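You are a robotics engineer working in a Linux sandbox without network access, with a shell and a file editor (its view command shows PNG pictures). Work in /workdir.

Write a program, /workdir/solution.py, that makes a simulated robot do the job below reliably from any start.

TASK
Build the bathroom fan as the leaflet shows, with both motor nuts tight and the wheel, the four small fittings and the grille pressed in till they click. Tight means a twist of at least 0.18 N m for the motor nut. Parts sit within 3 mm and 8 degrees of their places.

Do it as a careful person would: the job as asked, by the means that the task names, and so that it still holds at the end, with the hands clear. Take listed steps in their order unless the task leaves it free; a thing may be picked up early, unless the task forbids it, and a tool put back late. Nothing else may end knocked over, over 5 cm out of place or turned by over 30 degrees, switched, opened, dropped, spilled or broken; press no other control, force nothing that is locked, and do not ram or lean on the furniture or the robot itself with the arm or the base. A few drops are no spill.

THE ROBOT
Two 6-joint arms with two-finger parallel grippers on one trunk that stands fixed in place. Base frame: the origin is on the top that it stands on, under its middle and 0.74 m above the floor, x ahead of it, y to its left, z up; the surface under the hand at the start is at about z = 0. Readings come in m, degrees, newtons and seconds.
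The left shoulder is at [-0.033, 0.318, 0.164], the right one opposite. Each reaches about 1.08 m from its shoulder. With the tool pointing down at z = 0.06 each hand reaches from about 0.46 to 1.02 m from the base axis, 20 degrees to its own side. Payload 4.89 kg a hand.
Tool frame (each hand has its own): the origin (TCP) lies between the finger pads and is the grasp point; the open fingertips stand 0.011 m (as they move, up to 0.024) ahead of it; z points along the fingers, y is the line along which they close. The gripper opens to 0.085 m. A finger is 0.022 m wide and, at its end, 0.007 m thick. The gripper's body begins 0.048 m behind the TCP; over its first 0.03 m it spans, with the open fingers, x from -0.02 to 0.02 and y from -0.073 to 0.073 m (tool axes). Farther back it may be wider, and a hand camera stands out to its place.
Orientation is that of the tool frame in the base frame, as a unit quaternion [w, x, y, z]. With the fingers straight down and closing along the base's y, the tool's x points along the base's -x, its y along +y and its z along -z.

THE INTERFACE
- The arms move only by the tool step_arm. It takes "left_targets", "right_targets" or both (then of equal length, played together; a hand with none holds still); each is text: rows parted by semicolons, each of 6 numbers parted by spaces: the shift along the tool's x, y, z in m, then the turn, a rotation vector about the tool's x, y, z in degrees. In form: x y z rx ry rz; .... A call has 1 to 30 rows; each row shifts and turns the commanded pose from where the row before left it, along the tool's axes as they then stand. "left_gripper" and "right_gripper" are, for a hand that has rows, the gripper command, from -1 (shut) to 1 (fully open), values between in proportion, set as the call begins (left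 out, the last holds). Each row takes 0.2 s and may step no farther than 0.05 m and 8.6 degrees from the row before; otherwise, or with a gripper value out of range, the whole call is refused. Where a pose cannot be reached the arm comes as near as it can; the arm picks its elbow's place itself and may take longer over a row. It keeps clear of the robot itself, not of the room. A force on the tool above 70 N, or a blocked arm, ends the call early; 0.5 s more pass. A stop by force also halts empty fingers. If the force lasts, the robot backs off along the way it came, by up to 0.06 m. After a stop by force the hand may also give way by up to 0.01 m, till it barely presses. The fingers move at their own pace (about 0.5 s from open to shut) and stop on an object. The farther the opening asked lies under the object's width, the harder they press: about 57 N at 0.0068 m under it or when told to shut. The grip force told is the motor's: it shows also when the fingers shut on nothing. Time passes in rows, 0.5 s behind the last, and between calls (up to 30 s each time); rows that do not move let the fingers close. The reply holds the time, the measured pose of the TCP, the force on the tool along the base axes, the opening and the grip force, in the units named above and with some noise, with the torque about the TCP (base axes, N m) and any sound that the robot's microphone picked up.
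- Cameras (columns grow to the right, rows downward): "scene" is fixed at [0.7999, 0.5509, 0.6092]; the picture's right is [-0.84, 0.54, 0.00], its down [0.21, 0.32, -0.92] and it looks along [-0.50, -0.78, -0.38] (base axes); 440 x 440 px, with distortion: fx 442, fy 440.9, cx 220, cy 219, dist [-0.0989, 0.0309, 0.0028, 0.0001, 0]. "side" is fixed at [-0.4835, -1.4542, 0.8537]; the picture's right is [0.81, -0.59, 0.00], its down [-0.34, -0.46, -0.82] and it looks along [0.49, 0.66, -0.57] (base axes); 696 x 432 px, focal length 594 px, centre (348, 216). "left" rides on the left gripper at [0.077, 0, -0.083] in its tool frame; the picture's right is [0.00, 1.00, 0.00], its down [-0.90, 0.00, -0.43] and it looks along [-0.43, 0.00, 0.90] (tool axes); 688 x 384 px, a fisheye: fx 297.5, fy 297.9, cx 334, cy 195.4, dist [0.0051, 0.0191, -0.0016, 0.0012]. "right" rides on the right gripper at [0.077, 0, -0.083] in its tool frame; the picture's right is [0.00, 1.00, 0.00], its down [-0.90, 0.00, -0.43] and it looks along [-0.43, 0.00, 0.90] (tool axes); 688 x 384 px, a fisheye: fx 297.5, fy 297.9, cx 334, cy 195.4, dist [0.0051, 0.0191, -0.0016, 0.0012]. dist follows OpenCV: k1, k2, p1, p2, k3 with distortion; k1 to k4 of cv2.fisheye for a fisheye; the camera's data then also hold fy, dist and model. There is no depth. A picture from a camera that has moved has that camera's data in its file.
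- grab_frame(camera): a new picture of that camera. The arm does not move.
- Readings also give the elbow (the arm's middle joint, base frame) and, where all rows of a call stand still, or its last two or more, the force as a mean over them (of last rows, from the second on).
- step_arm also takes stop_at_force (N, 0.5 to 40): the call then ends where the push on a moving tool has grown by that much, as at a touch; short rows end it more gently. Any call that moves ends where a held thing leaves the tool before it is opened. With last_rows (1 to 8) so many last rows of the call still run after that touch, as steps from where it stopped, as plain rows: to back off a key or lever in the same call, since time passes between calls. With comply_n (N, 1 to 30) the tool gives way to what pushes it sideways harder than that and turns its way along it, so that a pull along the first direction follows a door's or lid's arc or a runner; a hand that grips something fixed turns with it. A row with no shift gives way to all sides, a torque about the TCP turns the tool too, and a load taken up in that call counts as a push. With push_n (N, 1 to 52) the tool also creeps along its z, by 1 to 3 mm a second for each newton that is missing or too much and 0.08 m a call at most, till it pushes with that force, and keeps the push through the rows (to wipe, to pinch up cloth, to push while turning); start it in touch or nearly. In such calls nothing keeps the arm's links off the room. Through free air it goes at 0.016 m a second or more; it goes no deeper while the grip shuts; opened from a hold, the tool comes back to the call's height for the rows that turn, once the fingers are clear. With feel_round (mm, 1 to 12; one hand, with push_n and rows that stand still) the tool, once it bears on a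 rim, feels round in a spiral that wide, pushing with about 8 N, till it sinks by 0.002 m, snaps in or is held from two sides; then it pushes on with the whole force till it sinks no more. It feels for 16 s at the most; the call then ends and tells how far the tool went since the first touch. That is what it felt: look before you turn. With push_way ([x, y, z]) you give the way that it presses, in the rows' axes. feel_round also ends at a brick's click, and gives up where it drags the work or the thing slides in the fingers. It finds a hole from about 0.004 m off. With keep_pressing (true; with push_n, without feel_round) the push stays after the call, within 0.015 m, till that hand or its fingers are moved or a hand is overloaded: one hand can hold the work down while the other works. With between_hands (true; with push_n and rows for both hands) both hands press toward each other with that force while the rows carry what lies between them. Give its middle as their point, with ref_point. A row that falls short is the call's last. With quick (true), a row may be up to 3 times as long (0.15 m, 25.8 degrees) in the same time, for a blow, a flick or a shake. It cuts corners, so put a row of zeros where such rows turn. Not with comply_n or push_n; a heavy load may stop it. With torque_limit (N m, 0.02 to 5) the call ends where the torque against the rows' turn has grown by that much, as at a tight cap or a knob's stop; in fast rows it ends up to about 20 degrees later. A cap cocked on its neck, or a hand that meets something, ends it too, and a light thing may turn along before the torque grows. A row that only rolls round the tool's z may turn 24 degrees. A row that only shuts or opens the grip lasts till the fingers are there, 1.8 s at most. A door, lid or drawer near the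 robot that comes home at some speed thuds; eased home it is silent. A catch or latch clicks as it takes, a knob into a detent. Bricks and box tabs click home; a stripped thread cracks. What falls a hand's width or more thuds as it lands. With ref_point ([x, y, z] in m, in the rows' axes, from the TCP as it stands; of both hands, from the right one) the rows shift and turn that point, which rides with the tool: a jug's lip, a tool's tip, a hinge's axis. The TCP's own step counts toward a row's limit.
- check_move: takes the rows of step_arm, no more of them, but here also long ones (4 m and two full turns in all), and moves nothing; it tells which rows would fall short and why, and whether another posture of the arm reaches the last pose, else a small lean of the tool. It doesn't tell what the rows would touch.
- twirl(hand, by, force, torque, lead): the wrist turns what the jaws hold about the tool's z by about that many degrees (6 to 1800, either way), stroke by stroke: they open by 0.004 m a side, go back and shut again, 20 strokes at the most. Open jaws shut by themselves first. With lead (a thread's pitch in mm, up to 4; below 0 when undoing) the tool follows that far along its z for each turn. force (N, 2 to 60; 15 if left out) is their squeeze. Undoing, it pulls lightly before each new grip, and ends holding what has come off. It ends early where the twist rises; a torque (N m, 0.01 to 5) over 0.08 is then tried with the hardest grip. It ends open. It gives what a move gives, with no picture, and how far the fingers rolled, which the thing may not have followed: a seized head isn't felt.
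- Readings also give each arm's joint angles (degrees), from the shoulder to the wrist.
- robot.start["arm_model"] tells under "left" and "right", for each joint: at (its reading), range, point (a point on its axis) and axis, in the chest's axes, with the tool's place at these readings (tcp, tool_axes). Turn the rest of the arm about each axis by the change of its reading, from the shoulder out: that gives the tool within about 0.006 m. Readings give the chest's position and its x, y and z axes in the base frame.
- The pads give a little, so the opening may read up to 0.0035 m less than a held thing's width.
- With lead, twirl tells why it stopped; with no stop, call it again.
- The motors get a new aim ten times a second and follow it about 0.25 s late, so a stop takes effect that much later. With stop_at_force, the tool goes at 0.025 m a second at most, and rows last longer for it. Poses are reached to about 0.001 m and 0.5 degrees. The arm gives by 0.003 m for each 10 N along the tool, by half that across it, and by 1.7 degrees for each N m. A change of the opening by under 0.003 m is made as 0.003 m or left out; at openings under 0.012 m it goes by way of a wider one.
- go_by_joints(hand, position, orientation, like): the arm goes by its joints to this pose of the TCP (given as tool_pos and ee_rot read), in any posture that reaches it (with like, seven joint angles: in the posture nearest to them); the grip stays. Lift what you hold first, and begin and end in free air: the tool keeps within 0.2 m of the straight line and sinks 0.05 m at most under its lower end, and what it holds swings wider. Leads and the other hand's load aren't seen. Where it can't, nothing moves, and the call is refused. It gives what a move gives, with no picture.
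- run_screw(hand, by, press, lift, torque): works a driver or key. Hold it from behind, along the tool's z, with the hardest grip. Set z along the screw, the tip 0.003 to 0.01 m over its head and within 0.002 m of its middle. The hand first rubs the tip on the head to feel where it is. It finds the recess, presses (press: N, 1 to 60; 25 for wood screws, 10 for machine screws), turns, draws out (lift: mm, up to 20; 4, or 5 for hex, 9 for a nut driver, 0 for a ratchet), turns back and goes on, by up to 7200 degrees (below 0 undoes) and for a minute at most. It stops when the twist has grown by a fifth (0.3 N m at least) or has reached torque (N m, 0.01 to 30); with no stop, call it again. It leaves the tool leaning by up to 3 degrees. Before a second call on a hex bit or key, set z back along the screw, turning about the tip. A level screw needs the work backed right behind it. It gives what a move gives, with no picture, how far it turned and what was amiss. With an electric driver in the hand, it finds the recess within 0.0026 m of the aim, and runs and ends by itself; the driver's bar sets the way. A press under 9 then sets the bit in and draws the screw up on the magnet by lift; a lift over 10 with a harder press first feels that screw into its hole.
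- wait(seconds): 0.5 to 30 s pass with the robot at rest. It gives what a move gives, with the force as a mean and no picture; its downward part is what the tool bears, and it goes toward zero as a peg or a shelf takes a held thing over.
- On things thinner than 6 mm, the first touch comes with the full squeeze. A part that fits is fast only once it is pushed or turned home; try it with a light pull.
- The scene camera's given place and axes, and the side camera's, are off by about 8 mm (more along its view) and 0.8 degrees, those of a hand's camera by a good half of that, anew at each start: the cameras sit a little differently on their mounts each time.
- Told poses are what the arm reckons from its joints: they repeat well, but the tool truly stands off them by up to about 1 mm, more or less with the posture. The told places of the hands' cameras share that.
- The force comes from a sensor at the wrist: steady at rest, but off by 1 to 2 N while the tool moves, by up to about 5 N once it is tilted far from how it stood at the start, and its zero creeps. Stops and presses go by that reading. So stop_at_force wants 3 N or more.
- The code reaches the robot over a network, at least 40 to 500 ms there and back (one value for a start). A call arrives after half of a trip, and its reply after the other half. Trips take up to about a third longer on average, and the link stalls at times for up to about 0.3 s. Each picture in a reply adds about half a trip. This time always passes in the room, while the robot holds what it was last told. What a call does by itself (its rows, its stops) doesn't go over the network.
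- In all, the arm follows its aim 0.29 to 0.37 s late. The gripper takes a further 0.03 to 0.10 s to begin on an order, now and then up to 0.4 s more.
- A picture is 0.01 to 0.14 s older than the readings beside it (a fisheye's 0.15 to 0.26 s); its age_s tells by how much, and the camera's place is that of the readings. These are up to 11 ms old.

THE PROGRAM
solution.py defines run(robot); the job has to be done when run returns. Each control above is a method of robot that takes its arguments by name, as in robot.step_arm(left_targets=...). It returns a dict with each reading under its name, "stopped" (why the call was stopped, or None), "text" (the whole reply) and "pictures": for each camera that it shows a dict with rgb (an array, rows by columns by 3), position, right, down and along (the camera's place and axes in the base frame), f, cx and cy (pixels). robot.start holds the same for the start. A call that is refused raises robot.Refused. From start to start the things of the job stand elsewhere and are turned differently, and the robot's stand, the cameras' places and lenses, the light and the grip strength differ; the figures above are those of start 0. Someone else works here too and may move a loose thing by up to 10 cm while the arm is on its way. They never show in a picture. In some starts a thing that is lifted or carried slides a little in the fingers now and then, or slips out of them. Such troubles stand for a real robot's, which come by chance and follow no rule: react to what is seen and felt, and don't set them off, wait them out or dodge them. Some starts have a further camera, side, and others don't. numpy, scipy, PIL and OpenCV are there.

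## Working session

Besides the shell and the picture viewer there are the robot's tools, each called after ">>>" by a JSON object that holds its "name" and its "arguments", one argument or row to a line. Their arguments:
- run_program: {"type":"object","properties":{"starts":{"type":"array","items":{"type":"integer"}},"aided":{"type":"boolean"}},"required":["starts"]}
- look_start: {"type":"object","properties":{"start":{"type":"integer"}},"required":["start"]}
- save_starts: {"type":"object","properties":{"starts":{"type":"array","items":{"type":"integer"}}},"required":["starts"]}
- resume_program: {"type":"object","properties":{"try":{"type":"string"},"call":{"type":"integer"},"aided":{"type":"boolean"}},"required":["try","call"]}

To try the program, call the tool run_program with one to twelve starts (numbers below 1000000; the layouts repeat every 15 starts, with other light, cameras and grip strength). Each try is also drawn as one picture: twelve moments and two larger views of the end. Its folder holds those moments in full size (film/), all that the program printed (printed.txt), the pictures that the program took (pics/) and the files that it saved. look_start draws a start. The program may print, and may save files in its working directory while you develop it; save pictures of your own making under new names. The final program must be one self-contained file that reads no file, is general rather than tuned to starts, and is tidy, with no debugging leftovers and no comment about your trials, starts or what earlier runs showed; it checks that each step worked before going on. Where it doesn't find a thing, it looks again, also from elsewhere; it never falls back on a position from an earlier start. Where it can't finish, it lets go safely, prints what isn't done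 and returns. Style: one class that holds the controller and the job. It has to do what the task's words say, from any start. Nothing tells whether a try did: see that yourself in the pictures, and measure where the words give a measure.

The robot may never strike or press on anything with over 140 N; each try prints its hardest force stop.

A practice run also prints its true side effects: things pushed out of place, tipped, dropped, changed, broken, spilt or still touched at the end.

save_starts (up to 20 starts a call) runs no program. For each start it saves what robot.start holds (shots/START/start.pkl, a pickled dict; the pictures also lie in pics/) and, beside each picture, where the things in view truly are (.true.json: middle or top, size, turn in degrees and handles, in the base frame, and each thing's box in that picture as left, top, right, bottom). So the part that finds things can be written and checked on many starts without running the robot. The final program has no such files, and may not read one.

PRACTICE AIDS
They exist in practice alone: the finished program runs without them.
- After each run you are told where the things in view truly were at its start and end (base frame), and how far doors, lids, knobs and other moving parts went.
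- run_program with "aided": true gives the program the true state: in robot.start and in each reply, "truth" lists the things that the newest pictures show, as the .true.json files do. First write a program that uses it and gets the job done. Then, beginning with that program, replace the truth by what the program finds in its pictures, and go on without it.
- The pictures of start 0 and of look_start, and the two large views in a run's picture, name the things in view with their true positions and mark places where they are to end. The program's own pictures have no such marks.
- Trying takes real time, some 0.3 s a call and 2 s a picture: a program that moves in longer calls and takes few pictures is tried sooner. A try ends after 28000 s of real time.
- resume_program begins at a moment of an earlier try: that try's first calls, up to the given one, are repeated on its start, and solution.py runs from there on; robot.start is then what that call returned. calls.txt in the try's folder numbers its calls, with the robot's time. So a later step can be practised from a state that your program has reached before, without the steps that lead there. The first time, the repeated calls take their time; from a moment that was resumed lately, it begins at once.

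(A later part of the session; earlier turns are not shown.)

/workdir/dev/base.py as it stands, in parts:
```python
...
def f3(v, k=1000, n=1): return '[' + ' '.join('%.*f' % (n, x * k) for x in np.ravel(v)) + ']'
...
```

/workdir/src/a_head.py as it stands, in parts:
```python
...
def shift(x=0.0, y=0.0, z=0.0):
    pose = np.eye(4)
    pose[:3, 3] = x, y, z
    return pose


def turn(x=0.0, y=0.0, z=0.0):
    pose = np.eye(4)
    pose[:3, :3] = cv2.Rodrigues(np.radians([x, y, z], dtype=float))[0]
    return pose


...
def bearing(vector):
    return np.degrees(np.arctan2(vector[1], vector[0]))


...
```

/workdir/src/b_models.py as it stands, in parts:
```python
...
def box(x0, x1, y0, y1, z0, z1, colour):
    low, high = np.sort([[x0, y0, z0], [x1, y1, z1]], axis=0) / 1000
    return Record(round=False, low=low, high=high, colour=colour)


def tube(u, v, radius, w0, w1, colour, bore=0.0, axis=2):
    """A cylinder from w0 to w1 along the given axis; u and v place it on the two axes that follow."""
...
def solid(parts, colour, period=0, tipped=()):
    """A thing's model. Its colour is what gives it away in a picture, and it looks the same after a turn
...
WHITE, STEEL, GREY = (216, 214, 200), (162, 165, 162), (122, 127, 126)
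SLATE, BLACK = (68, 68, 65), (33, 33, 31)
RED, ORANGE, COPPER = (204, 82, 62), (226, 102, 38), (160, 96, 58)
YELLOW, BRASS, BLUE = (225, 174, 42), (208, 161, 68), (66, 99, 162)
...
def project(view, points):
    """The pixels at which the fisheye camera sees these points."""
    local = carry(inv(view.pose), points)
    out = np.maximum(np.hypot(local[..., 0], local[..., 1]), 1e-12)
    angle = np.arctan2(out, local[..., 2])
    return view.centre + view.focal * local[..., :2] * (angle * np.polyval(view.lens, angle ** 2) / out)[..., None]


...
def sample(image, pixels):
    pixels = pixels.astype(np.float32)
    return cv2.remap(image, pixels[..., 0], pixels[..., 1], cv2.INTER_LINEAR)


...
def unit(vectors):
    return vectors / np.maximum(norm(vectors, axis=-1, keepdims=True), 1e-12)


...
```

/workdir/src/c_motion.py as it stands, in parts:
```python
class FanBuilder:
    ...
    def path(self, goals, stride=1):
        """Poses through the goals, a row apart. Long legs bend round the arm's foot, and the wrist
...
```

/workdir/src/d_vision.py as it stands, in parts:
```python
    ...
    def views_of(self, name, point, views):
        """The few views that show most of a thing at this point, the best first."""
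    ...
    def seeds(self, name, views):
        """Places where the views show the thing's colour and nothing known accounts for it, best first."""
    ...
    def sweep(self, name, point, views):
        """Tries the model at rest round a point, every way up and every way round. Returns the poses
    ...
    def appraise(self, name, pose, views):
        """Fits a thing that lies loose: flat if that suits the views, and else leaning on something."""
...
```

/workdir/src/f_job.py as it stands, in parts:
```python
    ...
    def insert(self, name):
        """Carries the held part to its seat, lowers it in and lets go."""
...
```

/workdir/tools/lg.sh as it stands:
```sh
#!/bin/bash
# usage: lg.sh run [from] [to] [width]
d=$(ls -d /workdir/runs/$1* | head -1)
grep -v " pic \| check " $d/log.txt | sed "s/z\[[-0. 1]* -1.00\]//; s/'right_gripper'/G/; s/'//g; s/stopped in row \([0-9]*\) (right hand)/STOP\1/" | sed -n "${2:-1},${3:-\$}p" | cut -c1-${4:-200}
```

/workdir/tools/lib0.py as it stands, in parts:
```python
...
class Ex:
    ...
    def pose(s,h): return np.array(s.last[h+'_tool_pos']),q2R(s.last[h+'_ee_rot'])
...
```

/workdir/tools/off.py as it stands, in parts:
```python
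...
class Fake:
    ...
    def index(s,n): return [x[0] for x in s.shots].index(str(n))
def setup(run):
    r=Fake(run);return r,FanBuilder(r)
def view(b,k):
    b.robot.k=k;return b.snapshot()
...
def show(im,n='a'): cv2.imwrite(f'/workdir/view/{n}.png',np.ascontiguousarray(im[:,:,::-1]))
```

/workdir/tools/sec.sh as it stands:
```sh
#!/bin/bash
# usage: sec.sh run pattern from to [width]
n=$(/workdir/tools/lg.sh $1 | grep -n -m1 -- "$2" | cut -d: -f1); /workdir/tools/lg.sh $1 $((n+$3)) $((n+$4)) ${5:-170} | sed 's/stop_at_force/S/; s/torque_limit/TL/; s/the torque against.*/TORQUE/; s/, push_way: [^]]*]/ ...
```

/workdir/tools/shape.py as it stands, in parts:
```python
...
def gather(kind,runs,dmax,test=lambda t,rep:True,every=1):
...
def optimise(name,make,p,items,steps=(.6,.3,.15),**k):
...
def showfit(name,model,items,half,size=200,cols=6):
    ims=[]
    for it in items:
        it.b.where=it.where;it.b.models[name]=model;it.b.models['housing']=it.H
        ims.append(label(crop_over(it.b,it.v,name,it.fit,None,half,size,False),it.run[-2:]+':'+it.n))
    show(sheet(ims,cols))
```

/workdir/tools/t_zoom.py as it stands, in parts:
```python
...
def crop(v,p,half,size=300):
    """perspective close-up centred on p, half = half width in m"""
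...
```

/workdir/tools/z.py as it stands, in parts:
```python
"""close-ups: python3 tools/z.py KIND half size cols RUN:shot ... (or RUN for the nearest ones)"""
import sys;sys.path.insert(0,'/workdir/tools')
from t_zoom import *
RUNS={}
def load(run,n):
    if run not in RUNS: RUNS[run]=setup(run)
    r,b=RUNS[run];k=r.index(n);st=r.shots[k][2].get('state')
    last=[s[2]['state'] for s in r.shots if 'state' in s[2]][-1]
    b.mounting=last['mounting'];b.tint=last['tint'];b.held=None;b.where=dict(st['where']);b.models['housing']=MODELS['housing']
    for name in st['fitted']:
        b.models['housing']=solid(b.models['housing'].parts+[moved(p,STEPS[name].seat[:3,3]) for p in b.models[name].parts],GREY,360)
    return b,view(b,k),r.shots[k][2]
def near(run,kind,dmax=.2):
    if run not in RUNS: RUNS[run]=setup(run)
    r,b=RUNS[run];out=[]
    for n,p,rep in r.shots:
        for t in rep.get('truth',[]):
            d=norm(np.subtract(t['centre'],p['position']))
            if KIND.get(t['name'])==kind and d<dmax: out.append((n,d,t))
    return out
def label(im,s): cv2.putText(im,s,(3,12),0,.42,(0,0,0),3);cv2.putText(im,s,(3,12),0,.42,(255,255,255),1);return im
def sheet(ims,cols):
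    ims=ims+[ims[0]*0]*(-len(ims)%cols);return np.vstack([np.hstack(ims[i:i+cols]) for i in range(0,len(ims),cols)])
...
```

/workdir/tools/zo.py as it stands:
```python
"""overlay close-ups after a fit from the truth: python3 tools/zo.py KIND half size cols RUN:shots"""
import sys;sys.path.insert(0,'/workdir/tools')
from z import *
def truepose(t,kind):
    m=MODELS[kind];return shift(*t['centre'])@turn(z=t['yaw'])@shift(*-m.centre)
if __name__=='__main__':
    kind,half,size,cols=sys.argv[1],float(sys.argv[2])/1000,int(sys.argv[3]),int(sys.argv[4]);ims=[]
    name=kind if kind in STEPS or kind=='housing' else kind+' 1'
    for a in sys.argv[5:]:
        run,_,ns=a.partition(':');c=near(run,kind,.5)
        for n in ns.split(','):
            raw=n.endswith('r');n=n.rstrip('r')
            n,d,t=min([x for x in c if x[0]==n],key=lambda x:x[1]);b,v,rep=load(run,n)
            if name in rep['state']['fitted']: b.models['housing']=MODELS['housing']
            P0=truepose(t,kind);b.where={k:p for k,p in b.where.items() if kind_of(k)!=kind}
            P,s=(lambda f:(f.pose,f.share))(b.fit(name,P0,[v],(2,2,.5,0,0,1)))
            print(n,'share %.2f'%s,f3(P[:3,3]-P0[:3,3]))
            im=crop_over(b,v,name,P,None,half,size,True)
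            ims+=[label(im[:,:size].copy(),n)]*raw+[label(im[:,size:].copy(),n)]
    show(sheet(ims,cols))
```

View /workdir/view/a.png

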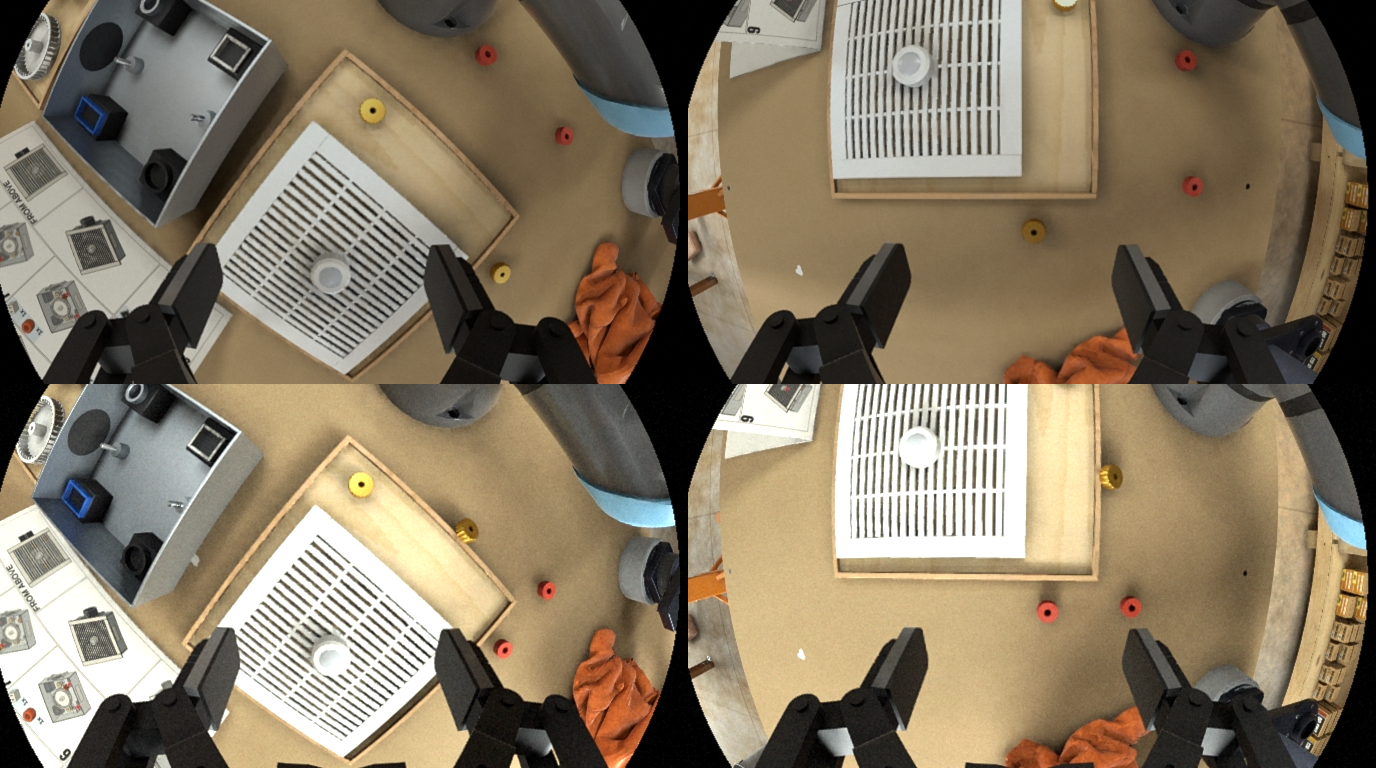

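```bash
cd /workdir && cat > tools/surv.py <<'E'
"""survey views of a stored run, with the program's own calibration"""
import sys;sys.path.insert(0,'/workdir/tools')
from z import *
def survey_views(run):
    r,b=setup(run);RUNS[run]=(r,b)
    st=r.shots[9][2]['state'];b.mounting=st['mounting'];b.tint=st['tint']
    b.where={k:st['where'][k] for k in('foot','housing')}
    return r,b,[view(b,k) for k in range(9)]
E
cat > /tmp/v2.py <<'E'
import sys;sys.path.insert(0,'/workdir/tools')
from surv import *
for run in sys.argv[1:]:
    r,b,V=survey_views(run)
    S=b.seeds('grille',V);print(run,[f3(s,n=0) for s in S],'plank',[f3(s,n=0) for s in b.seeds('board 1',V)])
    for p in S[:2]:
        near=b.views_of('board 1',p,V);print(' views',[[v is w for w in V].index(True) for v in near])
        for g in b.sweep('board 1',p,near[:2])[:3]:
            f=b.appraise('board 1',g,near);print('  ',f3(g[:2,3],n=0),round(bearing(g[:3,0])),'->',f3(f.pose[:2,3],n=0),round(bearing(f.pose[:3,0])),f.count,'%.2f %.2f'%(f.share,f.merit))
E
export OMP_NUM_THREADS=1; python3 /tmp/v2.py 020_start0 020_start4 > /tmp/a.txt & python3 /tmp/v2.py 020_start7 020_start2; wait; cat /tmp/a.txt
```

```text
020_start7 ['[390 -305 17]', '[462 -835 17]'] plank []
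 views [3, 2, 8]
   [357 -305] 90 -> [352 -305] 89 808 0.89 0.54
   [341 -288] 0 -> [337 -290] -1 770 0.66 0.42
   [341 -296] 174 -> [338 -290] 179 757 0.49 0.28
 views [1, 5, 7]
   [454 -892] 90 -> [454 -891] 90 797 0.47 0.46
   [405 -892] 168 -> [403 -892] 167 680 0.28 0.27
   [396 -868] 6 -> [395 -868] 4 530 0.26 0.24
020_start2 ['[390 -305 16]', '[414 -835 17]'] plank ['[170 -215 6]']
 views [3, 2, 4]
   [349 -305] 90 -> [348 -300] 90 799 0.75 0.67
   [332 -288] 0 -> [334 -285] 0 797 0.51 0.46
   [332 -321] 174 -> [331 -323] 175 720 0.36 0.30
 views [1, 5, 7]
   [348 -901] 96 -> [350 -903] 93 620 0.88 0.87
   [356 -892] 174 -> [356 -890] 173 580 0.24 0.22
   [365 -884] 0 -> [364 -882] 3 545 0.54 0.53
020_start0 ['[414 -305 17]', '[462 -835 17]'] plank []
 views [2, 8, 4]
   [348 -296] 90 -> [350 -300] 90 614 0.91 0.54
   [365 -321] 0 -> [365 -315] 0 621 0.75 0.34
   [365 -255] 174 -> [365 -260] 180 694 0.45 0.24
 views [1, 5]
   [446 -892] 90 -> [446 -891] 90 531 0.42 0.40
   [396 -802] 6 -> [395 -806] 3 429 0.20 0.18
   [396 -901] 168 -> [397 -902] 169 503 0.16 0.14
020_start4 ['[390 -305 17]', '[486 -811 17]'] plank []
 views [3, 2, 8]
   [349 -305] 90 -> [349 -301] 90 820 0.68 0.49
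   [332 -288] 0 -> [335 -286] 0 793 0.56 0.42
   [324 -305] 168 -> [324 -309] 171 685 0.33 0.22
 views [1, 7, 5]
   [552 -876] 18 -> [555 -877] 18 857 0.29 0.25
   [527 -876] 96 -> [529 -879] 96 994 0.21 0.18
   [527 -827] 156 -> [528 -829] 158 907 0.18 0.15
```

```bash
cd /workdir && tools/sec.sh 020_start0 "===== sensor" 0 34 190; echo; tools/sec.sh 020_start2 "===== sensor" 0 30 190
```

```text
===== sensor cpu 56
198 t268 x14 {G: 0.129} [242.6 -970.6 92.4] yaw -0.3  F [0.1 -0.2 -0.7] Tz 0.01 g 48.3/0
   >> sensor 0.7883 [239.9 -970.4 22.0] tilt 0 yaw 89.8 | err [-2.1 -0.4 -0.0] tilt 0 yaw -90.0
202 t270 x1 {G: 0.129} [241.1 -971.1 92.5] yaw -0.2  F [0.5 -0.5 -0.3] Tz 0.01 g 48.3/0
203 t273 x2 {S: 6} [241.4 -970.7 42.9] yaw -0.3  F [1.1 -0.5 0.0] Tz 0.02 g 48.3/0
204 t274 x1  [240.7 -970.4 43.8] yaw -0.3  F [0.6 -0.6 -0.2] Tz 0.02 g 48.3/0
205 t275 x1 {G: -0.341} [240.7 -970.5 44.0] yaw -0.3  F [0.7 -0.2 -0.8] Tz 0.02 g 36.0/55
206 t276 x1 {S: 10} [240.6 -970.2 51.1] yaw -0.3  F [1.6 -0.9 -1.3] Tz 0.01 g 36.0/56
207 t278 x2  [240.3 -970.5 142.9] yaw -0.2  F [0.6 -1.3 -1.5] Tz 0.01 g 36.0/56
   >> load 0.5168 [240.3 -970.9 119.4] tilt 0 yaw 89.8 slid [-0.0 -0.4 1.3] | err [-1.7 0.1 -1.6] tilt 0 yaw -90.0
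   >> load 0.7236 [242.7 -970.5 117.4] tilt 3 yaw 89.8 slid [-2.4 -0.1 3.3] | err [0.7 0.5 -3.6] tilt 0 yaw -90.0
210 t279 x1  [240.4 -970.5 146.7] yaw -0.3  F [0.6 -0.1 -1.2] Tz 0.01 g 36.0/56
211 t282 x11  [420.2 -620.2 145.8] yaw 3.6 z[-0.06 -0.01 -1.00] F [0.1 -1.1 -1.5] Tz 0.01 g 36.0/56
   >> load 0.7636 [421.8 -620.1 119.3] tilt 0 yaw 93.6 slid [-0.8 0.2 0.9] | err [1.8 -0.1 -4.7] tilt 3 yaw -86.0
   >> housing 0.8211 [348.9 -569.0 41.0] tilt 0 yaw -86.4 | err [-1.1 0.0 0.0] tilt 0 yaw -86.0
213 t286 x2 {S: 7} [419.8 -619.7 96.5] yaw 3.6 z[-0.06 -0.01 -1.00] F [0.5 -0.5 -0.8] Tz 0.01 g 36.0/56
   >> load 0.709 [421.2 -619.3 70.4] tilt 0 yaw 93.7 slid [-0.3 0.4 -0.0] | err [1.2 0.7 -4.6] tilt 3 yaw -86.0
   >> housing 0.7783 [348.5 -568.8 41.0] tilt 0 yaw -86.5 | err [-1.5 0.2 0.0] tilt 0 yaw -86.0
215 t287 x1  [419.7 -619.7 96.6] yaw 3.6 z[-0.06 -0.01 -1.00] F [0.7 -0.2 -1.1] Tz 0.00 g 36.0/56
216 t288 x1  [420.7 -620.4 96.6] yaw 3.6 z[-0.05 -0.01 -1.00] F [0.1 -0.7 -0.8] Tz 0.02 g 36.0/56
217 t290 x1 {S: 5} [420.9 -619.5 86.6] yaw 3.6 z[-0.05 -0.01 -1.00] F [0.7 -0.1 0.4] Tz 0.02 g 36.0/56 STOP1: TOUCH
218 t291 x4 {push_n: 9} [421.2 -619.5 86.5] yaw 3.6 z[-0.05 -0.01 -1.00] F [-1.5 3.1 8.2] Tz -0.03 g 36.0/56
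   >> left 0.004419 
219 t293 x1 {G: 0.035} [421.2 -619.5 86.2] yaw 3.6 z[-0.05 -0.00 -1.00] F [0.2 0.1 -0.9] Tz 0.01 g 44.5/0
221 t294 x3  [421.2 -619.9 105.9] yaw -11.2  F [1.0 0.0 -1.0] Tz 0.02 g 44.5/0
222 t295 x1 {G: -0.671} [421.2 -619.9 105.8] yaw -11.2  F [0.8 0.1 -1.0] Tz 0.01 g 13.6/0
223 t297 x1 {S: 5} [422.3 -620.7 95.2] yaw -11.2  F [1.3 -0.7 0.4] Tz 0.00 g 13.6/0 STOP1: TOUCH
   >> touch 0.0007147 
224 t299 x5 {push_n: 25} [423.8 -621.4 94.1] yaw -11.2 z[0.02 0.00 -1.00] F [2.3 0.5 23.4] Tz 0.01 g 13.6/1
225 t300 x5 {push_n: 40} [427.0 -621.4 93.4] yaw -11.2 z[0.04 0.00 -1.00] F [9.9 5.0 39.4] Tz 0.01 g 14.1/3
226 t302 x5 {push_n: 52} [427.4 -621.4 93.0] yaw -11.2 z[0.04 -0.00 -1.00] F [8.6 5.1 51.7] Tz -0.02 g 14.4/5
   >> pressed -0.001485 
227 t303 x2  [422.9 -619.2 123.5] yaw -11.2  F [0.4 -0.3 -1.3] Tz 0.00 g 13.6/0
   >> sensor TROUBLE it has not gone home 0 
228 t304 x1  [422.9 -619.4 128.7] yaw -11.2  F [0.8 -0.1 -1.0] Tz 0.01 g 13.6/0

===== sensor cpu 66
201 t297 x14 {G: 0.129} [246.5 -988.0 93.3] yaw 0.7  F [0.4 -0.5 0.6] Tz 0.01 g 47.6/0
   >> sensor 0.6607 [246.7 -988.7 22.0] tilt 0 yaw 93.1 | err [-2.3 0.3 -0.0] tilt 0 yaw -87.0
203 t299 x1  [247.0 -987.0 128.4] yaw 1.0  F [0.1 -0.2 0.1] Tz 0.01 g 47.6/0
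205 t302 x9 {G: 1.0} [259.3 -953.5 130.2] yaw 71.2 z[-0.08 -0.25 -0.97] F [0.5 -0.9 -0.8] Tz -0.06 g 85.3/0
   >> sensor 0.7845 [248.6 -988.5 22.0] tilt 0 yaw 92.7 | err [-0.4 0.5 -0.0] tilt 0 yaw -87.0
210 t307 x10 {G: 0.129} [248.9 -988.8 93.0] yaw 2.7  F [0.3 0.2 0.5] Tz 0.00 g 48.3/0
   >> sensor 0.7211 [248.7 -988.6 22.0] tilt 0 yaw 92.7 | err [-0.3 0.4 -0.0] tilt 0 yaw -87.0
215 t311 x1 {G: 0.129} [248.8 -988.8 93.0] yaw 2.9  F [0.1 -0.3 0.7] Tz 0.01 g 48.3/0
216 t313 x2 {S: 6} [248.8 -989.0 43.0] yaw 2.9  F [0.0 -0.5 0.0] Tz 0.03 g 48.3/0
217 t315 x1 {G: -0.341} [248.8 -989.0 43.4] yaw 2.9  F [0.1 -0.4 0.7] Tz 0.02 g 36.0/53
218 t316 x1 {S: 10} [248.7 -989.0 50.7] yaw 2.9  F [0.2 -0.4 -0.7] Tz 0.01 g 36.0/52
219 t318 x2  [248.9 -988.7 142.1] yaw 2.9  F [0.1 -0.5 -0.3] Tz -0.01 g 36.0/52
   >> load 0.4247 [250.6 -988.6 118.3] tilt 0 yaw 92.9 slid [-1.8 0.0 1.6] | err [1.6 0.4 -2.7] tilt 0 yaw -87.0
   >> load 0.6432 [249.1 -988.5 119.1] tilt 6 yaw 92.9 slid [-0.3 0.2 0.8] | err [0.1 0.5 -1.9] tilt 0 yaw -87.0
222 t321 x10  [413.1 -667.1 142.2] yaw -4.6 z[-0.11 0.00 -0.99] F [-0.2 -0.4 -0.1] Tz -0.01 g 36.0/53
   >> load 0.6185 [410.5 -666.9 119.1] tilt 0 yaw 85.3 slid [0.4 0.2 0.1] | err [-0.5 0.1 -1.9] tilt 6 yaw -94.0
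   >> load 0.6722 [410.3 -666.9 118.7] tilt 5 yaw 85.3 slid [0.6 0.2 0.5] | err [-0.7 0.1 -2.3] tilt 6 yaw -94.0
   >> housing 0.7393 [345.5 -604.2 41.0] tilt 0 yaw -94.6 | err [-0.5 0.8 0.0] tilt 0 yaw -94.0
224 t325 x2 {S: 7} [412.7 -664.5 92.6] yaw -4.6 z[-0.11 0.00 -0.99] F [-0.1 -0.6 0.2] Tz 0.02 g 36.0/52
   >> load 0.6129 [410.2 -664.8 70.3] tilt 0 yaw 85.3 slid [0.2 -0.2 -0.7] | err [-0.8 0.2 -0.7] tilt 6 yaw -94.0
   >> load 0.6778 [411.7 -664.7 68.1] tilt 3 yaw 85.3 slid [-1.5 -0.0 1.3] | err [0.7 0.3 -2.9] tilt 6 yaw -94.0
   >> housing 0.6234 [345.3 -604.1 41.0] tilt 0 yaw -94.7 | err [-0.7 0.9 0.0] tilt 0 yaw -94.0
226 t327 x1 {S: 5} [413.1 -665.0 85.5] yaw -4.6 z[-0.11 0.00 -0.99] F [-0.2 0.0 0.9] Tz 0.00 g 36.0/53 STOP1: TOUCH
227 t329 x4 {push_n: 9} [413.3 -665.1 85.5] yaw -4.6 z[-0.12 0.01 -0.99] F [-1.2 2.3 9.8] Tz -0.06 g 36.0/53
228 t333 x3 {push_n: 20, feel_round: 4} [413.4 -666.3 79.7] yaw -4.3 z[-0.07 0.01 -1.00] F [-0.9 0.5 2.4] Tz 0.01 g 36.0/53 the right tool went since t
   >> left 0.001209 
229 t335 x1 {G: 0.035} [413.5 -666.3 78.4] yaw -4.3 z[-0.07 0.01 -1.00] F [-0.6 -0.4 0.5] Tz 0.00 g 44.9/0
231 t337 x3  [410.7 -665.6 102.8] yaw -19.2  F [0.2 -0.1 -0.5] Tz -0.01 g 44.9/0
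232 t338 x1 {G: -0.671} [410.7 -665.7 102.7] yaw -19.3  F [0.4 -0.4 -0.3] Tz 0.00 g 13.6/0
233 t339 x1 {S: 5} [410.9 -665.7 93.7] yaw -19.3  F [0.5 -0.2 1.8] Tz 0.01 g 13.6/0 STOP1: TOUCH
```

```bash
cd /workdir && for s in 0 2 4 7 9 12; do echo == $s; tools/lg.sh 020_start$s | grep -A5 "=====\|>> touch" | grep "=====\|touch\|pressed\|push_n: [2-5]" | sed 's/, push_way: [^]]*]//; s/ R x/ x/; s/ cpu.*//; s/ Tz [-0-9.]*//; s/^[0-9]* t[0-9]* x[0-9] //' | awk '/=====/{printf "\n%s ",$2$3;next} /touch|pressed/{printf " %s %.1f |",$2,$3*1000;next} {match($0,/push_n: [0-9]+/);p=substr($0,RSTART+8,RLENGTH-8);match($0,/F \[[^]]*\]/);f=substr($0,RSTART+2,RLENGTH-2);match($0,/} \[[^]]*\]/);q=substr($0,RSTART+2,RLENGTH-2);printf " %s %s%s %s|",p,q,f,($0~/snap/?"SNAP":"")}' ; done | cut -c1-260
```

```text
== 0

mount1  touch -0.1 | pressed -0.1 |
mount2  touch -0.2 | pressed -0.2 |
motor  touch 2.0 | pressed 1.9 |
gland  touch 1.3 | 25 [282.9 -629.2 93.3][-1.7 4.1 24.6] | 40 [282.7 -629.1 92.6][-1.1 7.4 39.1] SNAP| pressed 0.1 |
receptacle  touch 1.4 | 25 [274.3 -508.7 94.3][-5.2 5.4 25.7] SNAP| pressed -0.2 |
sensor  touch 0.7 | 25 [423.8 -621.4 94.1][2.3 0.5 23.4] | 40 [427.0 -621.4 93.4][9.9 5.0 39.4] | 52 [427.4 -621.4 93.0][8.6 5.1 51.7] | pressed -1.5 |
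capacitor  touch 0.0 | 25 [416.5 -500.3 101.4][-5.7 3.0 24.5] | pressed -0.1 |
collar  touch -0.3 | pressed -0.5 |
nut1  touch 0.4 | pressed 0.4 |
nut2 == 2

mount1  touch -0.1 | pressed -0.2 |
mount2  touch -0.1 | pressed -0.2 |
motor  touch 2.1 | pressed 2.1 |
gland  touch 1.2 | 25 [272.3 -655.5 92.6][-1.7 3.0 25.6] SNAP| pressed 0.1 |
receptacle  touch 1.3 | 25 [281.1 -536.1 95.3][-1.2 6.0 26.1] | 40 [281.0 -535.3 94.3][-7.0 8.6 38.4] SNAP| pressed -0.2 |
sensor  touch -0.8 | 25 [411.1 -666.0 93.4][-3.6 2.6 26.1] | 40 [410.9 -666.0 92.3][-7.7 7.4 39.6] SNAP| pressed -2.2 |
capacitor 
collar  touch -0.7 | pressed -0.9 |
nut1  touch 0.2 | pressed 0.1 |
nut2  touch 0.3 | pressed 0.3 |
wheel  touch 0.5 | 25 [344.9 -598.8 104.7][-3.8 5.0 25.9] | 40 [344.9 -598.7 103.9][-5.5 8.5 40.3] SNAP| pressed -0.6 |
grille  touch 2.2 | 25 [344.2 -598.1 131.7][-3.5 6.3 23.3] SNAP| pressed 0.7 |== 4

mount1  touch -0.6 | pressed -0.7 |
mount2  touch -0.5 | pressed -0.6 |
motor  touch 1.8 | pressed 1.7 |
gland  touch -0.3 | 25 [263.7 -499.4 92.2][-4.0 6.1 23.6] | pressed -0.3 |
receptacle  touch 0.9 | 25 [378.9 -524.5 94.0][-4.2 3.3 22.4] SNAP| pressed -0.5 |
sensor  touch -1.0 | 25 [233.8 -635.1 92.0][-1.4 6.5 23.2] SNAP| pressed -2.5 |
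capacitor  touch -0.3 | 25 [350.3 -663.5 101.0][-4.5 2.6 24.0] | pressed -0.5 |
collar 
nut1 
nut2 
wheel  touch 0.3 | 25 [307.0 -581.5 104.8][-1.2 3.5 22.9] | 40 [307.3 -581.9 104.6][-4.4 5.8 41.8] | 52 [307.8 -582.0 103.6][-5.7 7.9 52.7] SNAP| pressed -0.9 |
grille == 7

mount1  touch -0.5 | pressed -0.5 |
mount2  touch -0.5 | pressed -0.5 |
motor  touch 1.9 | pressed 1.8 |
gland  touch 1.0 | 25 [300.4 -652.8 92.2][-4.5 6.2 25.3] SNAP| pressed -0.3 |
receptacle  touch 0.7 | 25 [295.4 -532.8 94.3][-5.3 5.5 23.9] SNAP| pressed -0.2 |
sensor  touch -1.1 | 25 [439.3 -647.3 92.2][-4.4 4.6 23.7] SNAP| pressed -2.3 |
capacitor  touch -0.2 | 25 [437.7 -528.7 101.1][-6.8 3.4 24.3] | pressed -0.4 |
collar  touch -1.1 | pressed -1.3 |
nut1 == 9

mount1  touch 0.0 | pressed -0.1 |
mount2  touch -0.2 | pressed -0.2 |
motor  touch 2.0 | pressed 1.9 |
gland  touch 1.4 | 25 [430.1 -555.3 92.7][-5.8 4.2 25.1] SNAP| pressed 0.2 |
receptacle 
sensor  touch -0.6 | 25 [295.1 -521.2 93.5][-4.6 4.9 26.1] | 40 [294.9 -520.8 92.4][-7.8 8.4 40.8] SNAP| pressed -2.1 |
capacitor  touch 3.7 | 25 [261.1 -636.4 101.0][-3.3 3.8 19.7] SNAP| pressed -0.5 |
collar  touch -0.9 | pressed -1.1 |
nut1  touch 0.4 | pressed 0.4 |
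nut2  touch 0.3 | pressed 0.3 |
wheel  touch 0.9 | 25 [342.4 -601.0 105.1][-0.4 1.4 24.4] | 40 [342.3 -601.0 103.9][-6.2 7.4 39.2] SNAP| pressed -0.6 |
grille  touch 2.3 | 25 [342.9 -601.1 132.8][-2.7 4.7 24.5] | 40 [342.4 -600.4 131.9][-4.7 11.5 38.8] SNAP| pressed 0.9 | touch 1.1 | 25 [343.0 -601.3 131.9][-0.9 4.2 24.8] | pressed 0.9 |== 12

mount1  touch -0.2 | pressed -0.3 |
mount2  touch -0.3 | pressed -0.4 |
motor  touch 2.1 | pressed 1.9 |
gland 
receptacle  touch -0.2 | 25 [332.7 -495.1 94.2][-6.0 3.7 23.2] | pressed -0.3 |
sensor  touch -0.9 | 25 [264.2 -666.4 93.3][0.0 4.3 25.0] | 40 [264.2 -666.4 92.4][-3.3 10.0 39.8] SNAP| pressed -2.1 |
capacitor  touch 3.9 | 25 [378.2 -629.1 101.2][-4.9 5.4 24.2] SNAP| pressed -0.3 |
collar  touch -0.9 | pressed -1.1 |
nut1  touch 0.1 | pressed 0.0 |
nut2  touch 0.3 | pressed 0.2 |
wheel  touch 0.7 | 25 [302.1 -578.8 104.8][-3.3 2.6 24.4] | 40 [301.9 -578.6 103.8][-5.2 10.0 39.2] SNAP| pressed -0.7 |
grille  touch 2.2 | 25 [301.3 -578.5 132.7][-3.5 4.3 24.0] | 40 [301.1 -577.8 131.8][-7.1 6.3 38.2] SNAP| pressed 0.8 | touch 1.1 | 25 [302.5 -577.9 131.8][-0.9 8.5 24.9] | pressed 0.8 |
```

```bash
cd /workdir && export OMP_NUM_THREADS=1; python3 tools/z.py sensor 30 220 6 020_start0 020_start12 020_start2 | cut -c1-900
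```

```text
020_start0 [('208', 0.13), ('212', 0.13), ('214', 0.13), ('395', 0.17)]
020_start12 [('510', 0.15), ('523', 0.14), ('548', 0.13), ('551', 0.13), ('553', 0.13), ('711', 0.16), ('806', 0.17)]
020_start2 [('220', 0.13), ('223', 0.13), ('225', 0.13), ('389', 0.17), ('492', 0.17), ('552', 0.17)]
```

```bash
cd /workdir; export OMP_NUM_THREADS=1; python3 - <<'E'
import sys;sys.path.insert(0,'/workdir/tools')
from z import *
for run in ('020_start0','020_start12','020_start2','020_start4'):
    print(run,[(n,round(float(d),2),t.get('tilt')) for n,d,t in near(run,'sensor',.21)][:12])
E
python3 tools/z.py sensor 30 230 6 020_start0:199,208,212,214 020_start12:510,523,548,553 020_start2:202,206,220,225
```

```text
020_start0 [('141', 0.2, 0), ('199', 0.17, 0), ('208', 0.13, 0), ('212', 0.13, 3), ('214', 0.13, 3), ('231', 0.18, 59), ('234', 0.18, 59), ('238', 0.18, 59), ('241', 0.18, 59), ('245', 0.18, 59), ('248', 0.18, 59), ('257', 0.2, 59)]
020_start12 [('505', 0.18, 90), ('510', 0.15, 90), ('515', 0.18, 90), ('523', 0.14, 90), ('532', 0.17, 0), ('536', 0.21, 0), ('540', 0.17, 0), ('548', 0.13, 0), ('551', 0.13, 0), ('553', 0.13, 0), ('566', 0.17, 0), ('606', 0.19, 0)]
020_start2 [('202', 0.17, 0), ('206', 0.21, 0), ('211', 0.17, 0), ('220', 0.13, 0), ('223', 0.13, 6), ('225', 0.13, 6), ('237', 0.17, 0), ('378', 0.21, 0), ('389', 0.17, 0), ('490', 0.21, 0), ('492', 0.17, 0), ('548', 0.21, 0)]
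020_start4 [('207', 0.17, 0), ('215', 0.13, 0), ('218', 0.13, 0), ('220', 0.13, 9), ('230', 0.17, 0), ('272', 0.19, 0), ('283', 0.2, 0), ('307', 0.19, 0), ('321', 0.17, 0), ('1208', 0.2, 0), ('1253', 0.21, 0), ('1259', 0.2, 0)]
```

View /workdir/view/a.png

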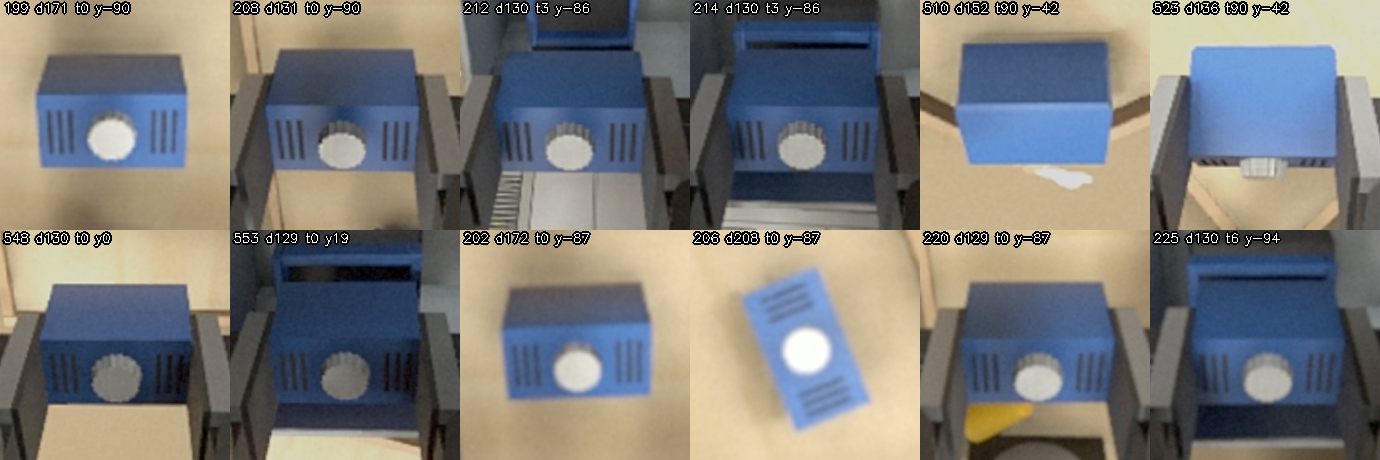

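```bash
cd /workdir && export OMP_NUM_THREADS=1; cat > /tmp/z2.py <<'E'
import sys;sys.path.insert(0,'/workdir/tools')
from z import *
ims=[]
def pick(kind,half,runs,dmax,n,size=230):
    c=[]
    for run in runs:
        seen=set()
        for k,d,t in sorted(near(run,kind,dmax),key=lambda x:x[1]):
            key=(round(t.get('tilt',0)/40),round(t['centre'][2]/.04))
            if key in seen: continue
            b,v,rep=load(run,k)
            if sample(v.clear,project(v,np.array([t['centre']]))[None])[0,0]<.99: continue
            seen.add(key);c.append(label(crop(v,np.array(t['centre']),half,size)[0],f"{run[9:]}:{k} d{d*1000:.0f} t{t.get('tilt',0):.0f}"))
    return c[:n]+[c[0]*0]*(n-len(c[:n]))
if __name__=='__main__':
  ims=pick('receptacle',.027,['020_start2','020_start4'],.19,6)+pick('gland',.027,['020_start2','020_start4'],.19,6)+pick('capacitor',.03,['020_start0','020_start9'],.19,6)
  show(sheet(ims,6))
E
python3 /tmp/z2.py
```

```text
(no output)
```

View /workdir/view/a.png

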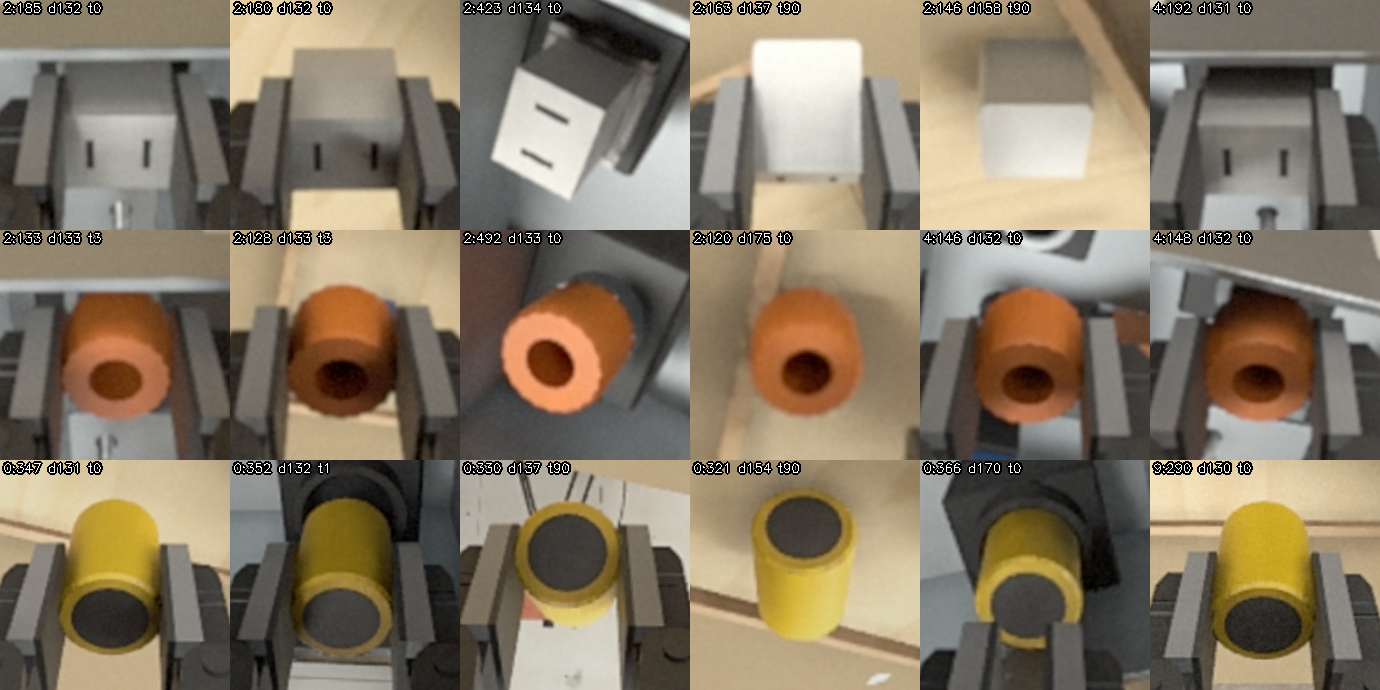

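```bash
cd /workdir && export OMP_NUM_THREADS=1; cat > /tmp/s2.py <<'E'
import sys;sys.path.insert(0,'/workdir/tools')
from shape import *
R=['020_start%d'%s for s in (0,2,4,7,9,12)]
def items(kind,H,dmax=.2,n=24,extra=lambda t,rep:True):
    I=gather(kind,R,dmax,lambda t,rep:t.get('tilt',0)<1.5 and kind not in rep['state']['fitted'] and extra(t,rep))
    out=[];seen=set()
    for it in I:
        key=(it.run,tuple(np.round(it.v.pose[:3,3],2)))
        if key not in seen: seen.add(key);out.append(it)
    out=[out[i] for i in sorted(set(np.linspace(0,len(out)-1,n).astype(int)))]
    for it in out:
        z=it.t['centre'][2]-H/2000
        for f in (0,.006): z=f if abs(z-f)<.0012 else z
        it.P=shift(*it.t['centre'][:2],z)@turn(z=it.t['yaw'])
    print(kind,len(I),len(out));return out
if __name__=='__main__':
  k=sys.argv[1]
  if k=='sensor':
    I=items(k,32)
    def make(hx,hy,h,r,top,v0,dv,vy): return solid([box(-hx,hx,-hy,hy,0,h,BLUE),tube(0,0,r,h,top,WHITE)]+[box(s*(v0+i*dv)-.5,s*(v0+i*dv)+.5,-vy,vy,h-1,h+.05,BLACK) for s in(-1,1) for i in range(3)],BLUE,180)
    p=optimise(k,make,dict(hx=18,hy=10,h=28,r=5.7,top=32,v0=9.5,dv=2.8,vy=5.5),I,steps=(.4,.2))
  if k=='receptacle':
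    I=items(k,30)
    def make(hx,hy,h,v0,vy,w): return solid([box(-hx,hx,-hy,hy,0,h,WHITE)]+[box(s*v0-w,s*v0+w,-vy,vy,h-1,h+.05,BLACK) for s in(-1,1)],WHITE,180)
    p=optimise(k,make,dict(hx=12,hy=10,h=30,v0=6.25,vy=3.5,w=.75),I,steps=(.4,.2))
  if k=='gland':
    I=items(k,28)
    def make(r,z0,h,bore,r2): return solid([tube(0,0,r,z0,h,ORANGE,bore=bore),tube(0,0,r2,0,z0,ORANGE)],ORANGE)
    p=optimise(k,make,dict(r=12,z0=9,h=28,bore=5.5,r2=8),I,steps=(.4,.2))
  if k=='capacitor':
    I=items(k,38)
    def make(r,h,r2,top,z0): return solid([tube(0,0,r,z0,h,YELLOW),tube(0,0,r2,h,top,BLACK)],YELLOW)
    p=optimise(k,make,dict(r=12.5,h=36,r2=9.5,top=37,z0=0),I,steps=(.4,.2))
  showfit(k,make(**p),I,.028,170,8);os.rename('/workdir/view/a.png',f'/workdir/view/{k}.png')
E
(python3 /tmp/s2.py sensor; python3 /tmp/s2.py gland) > /tmp/a.txt 2>&1 & (python3 /tmp/s2.py receptacle; python3 /tmp/s2.py capacitor) 2>&1; wait; cat /tmp/a.txt
```

```text
receptacle 26 24
start (np.float64(0.3340330011374563), np.float64(0.9204603253363685))
0.4 {'hx': 12, 'hy': 10, 'h': 29.6, 'v0': 6.25, 'vy': 3.9, 'w': 0.75} [0.289 0.937]
0.2 {'hx': 12.2, 'hy': 10.2, 'h': 29.0, 'v0': 6.05, 'vy': 3.9, 'w': 0.75} [0.194 0.951]
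capacitor 25 24
start (np.float64(0.5630409843295802), np.float64(0.8201779939980179))
0.4 {'r': 12.5, 'h': 35.6, 'r2': 9.1, 'top': 37, 'z0': 0} [0.324 0.918]
0.2 {'r': 12.7, 'h': 35.6, 'r2': 9.1, 'top': 36.8, 'z0': 0} [0.286 0.944]
sensor 22 20
start (np.float64(0.5726027035209933), np.float64(0.8154850283700565))
0.4 {'hx': 18, 'hy': 9.6, 'h': 28, 'r': 5.7, 'top': 31.6, 'v0': 9.9, 'dv': 2.8, 'vy': 5.9} [0.391 0.908]
0.2 {'hx': 18.2, 'hy': 9.8, 'h': 27.4, 'r': 5.5, 'top': 31.4, 'v0': 9.9, 'dv': 2.8, 'vy': 6.1} [0.338 0.935]
gland 40 24
start (np.float64(0.5953413493133197), np.float64(0.8165823041885322))
0.4 {'r': 11.6, 'z0': 7.0, 'h': 27.6, 'bore': 5.9, 'r2': 7.6} [0.407 0.864]
0.2 {'r': 11.6, 'z0': 6.6, 'h': 27.6, 'bore': 5.7, 'r2': 7.6} [0.366 0.864]
```

```bash
cd /workdir && export OMP_NUM_THREADS=1; cat > /tmp/z3.py <<'E'
import sys;sys.path.insert(0,'/workdir/tools')
from z import *
R=['020_start%d'%s for s in (0,2,4,7,9,12)]
def sideviews(kind,half,n,dmax=.3,size=230,test=lambda t:True):
    c=[]
    for run in R:
        for k,d,t in near(run,kind,dmax):
            r,b=RUNS[run];p=r.shots[r.index(k)][1];ray=unit(np.subtract(t['centre'],p['position']))
            if t.get('tilt',0)<2 and test(t): c.append(((1+ray[2])/d**1.5,run,k,d,t,ray))
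    out=[]
    for s,run,k,d,t,ray in sorted(c,key=lambda x:-x[0]):
        b,v,rep=load(run,k)
        if sample(v.clear,project(v,np.array([t['centre']]))[None])[0,0]<.99: continue
        if any(o[0]==run and abs(o[1]-s)<.05*s for o in out): continue
        out.append((run,s,label(crop(v,np.array(t['centre']),half,size)[0],f"{run[9:]}:{k} d{d*1000:.0f} e{np.degrees(np.arcsin(-ray[2])):.0f}")))
        if len(out)==n: break
    return [o[2] for o in out]
if __name__=='__main__':
  show(sheet(sideviews('gland',.025,6,test=lambda t:t['centre'][2]<.03)+sideviews('motor',.08,3)+sideviews('wheel',.06,3)+sideviews('collar',.06,6),6))
E
python3 /tmp/z3.py
```

```text
(no output)
```

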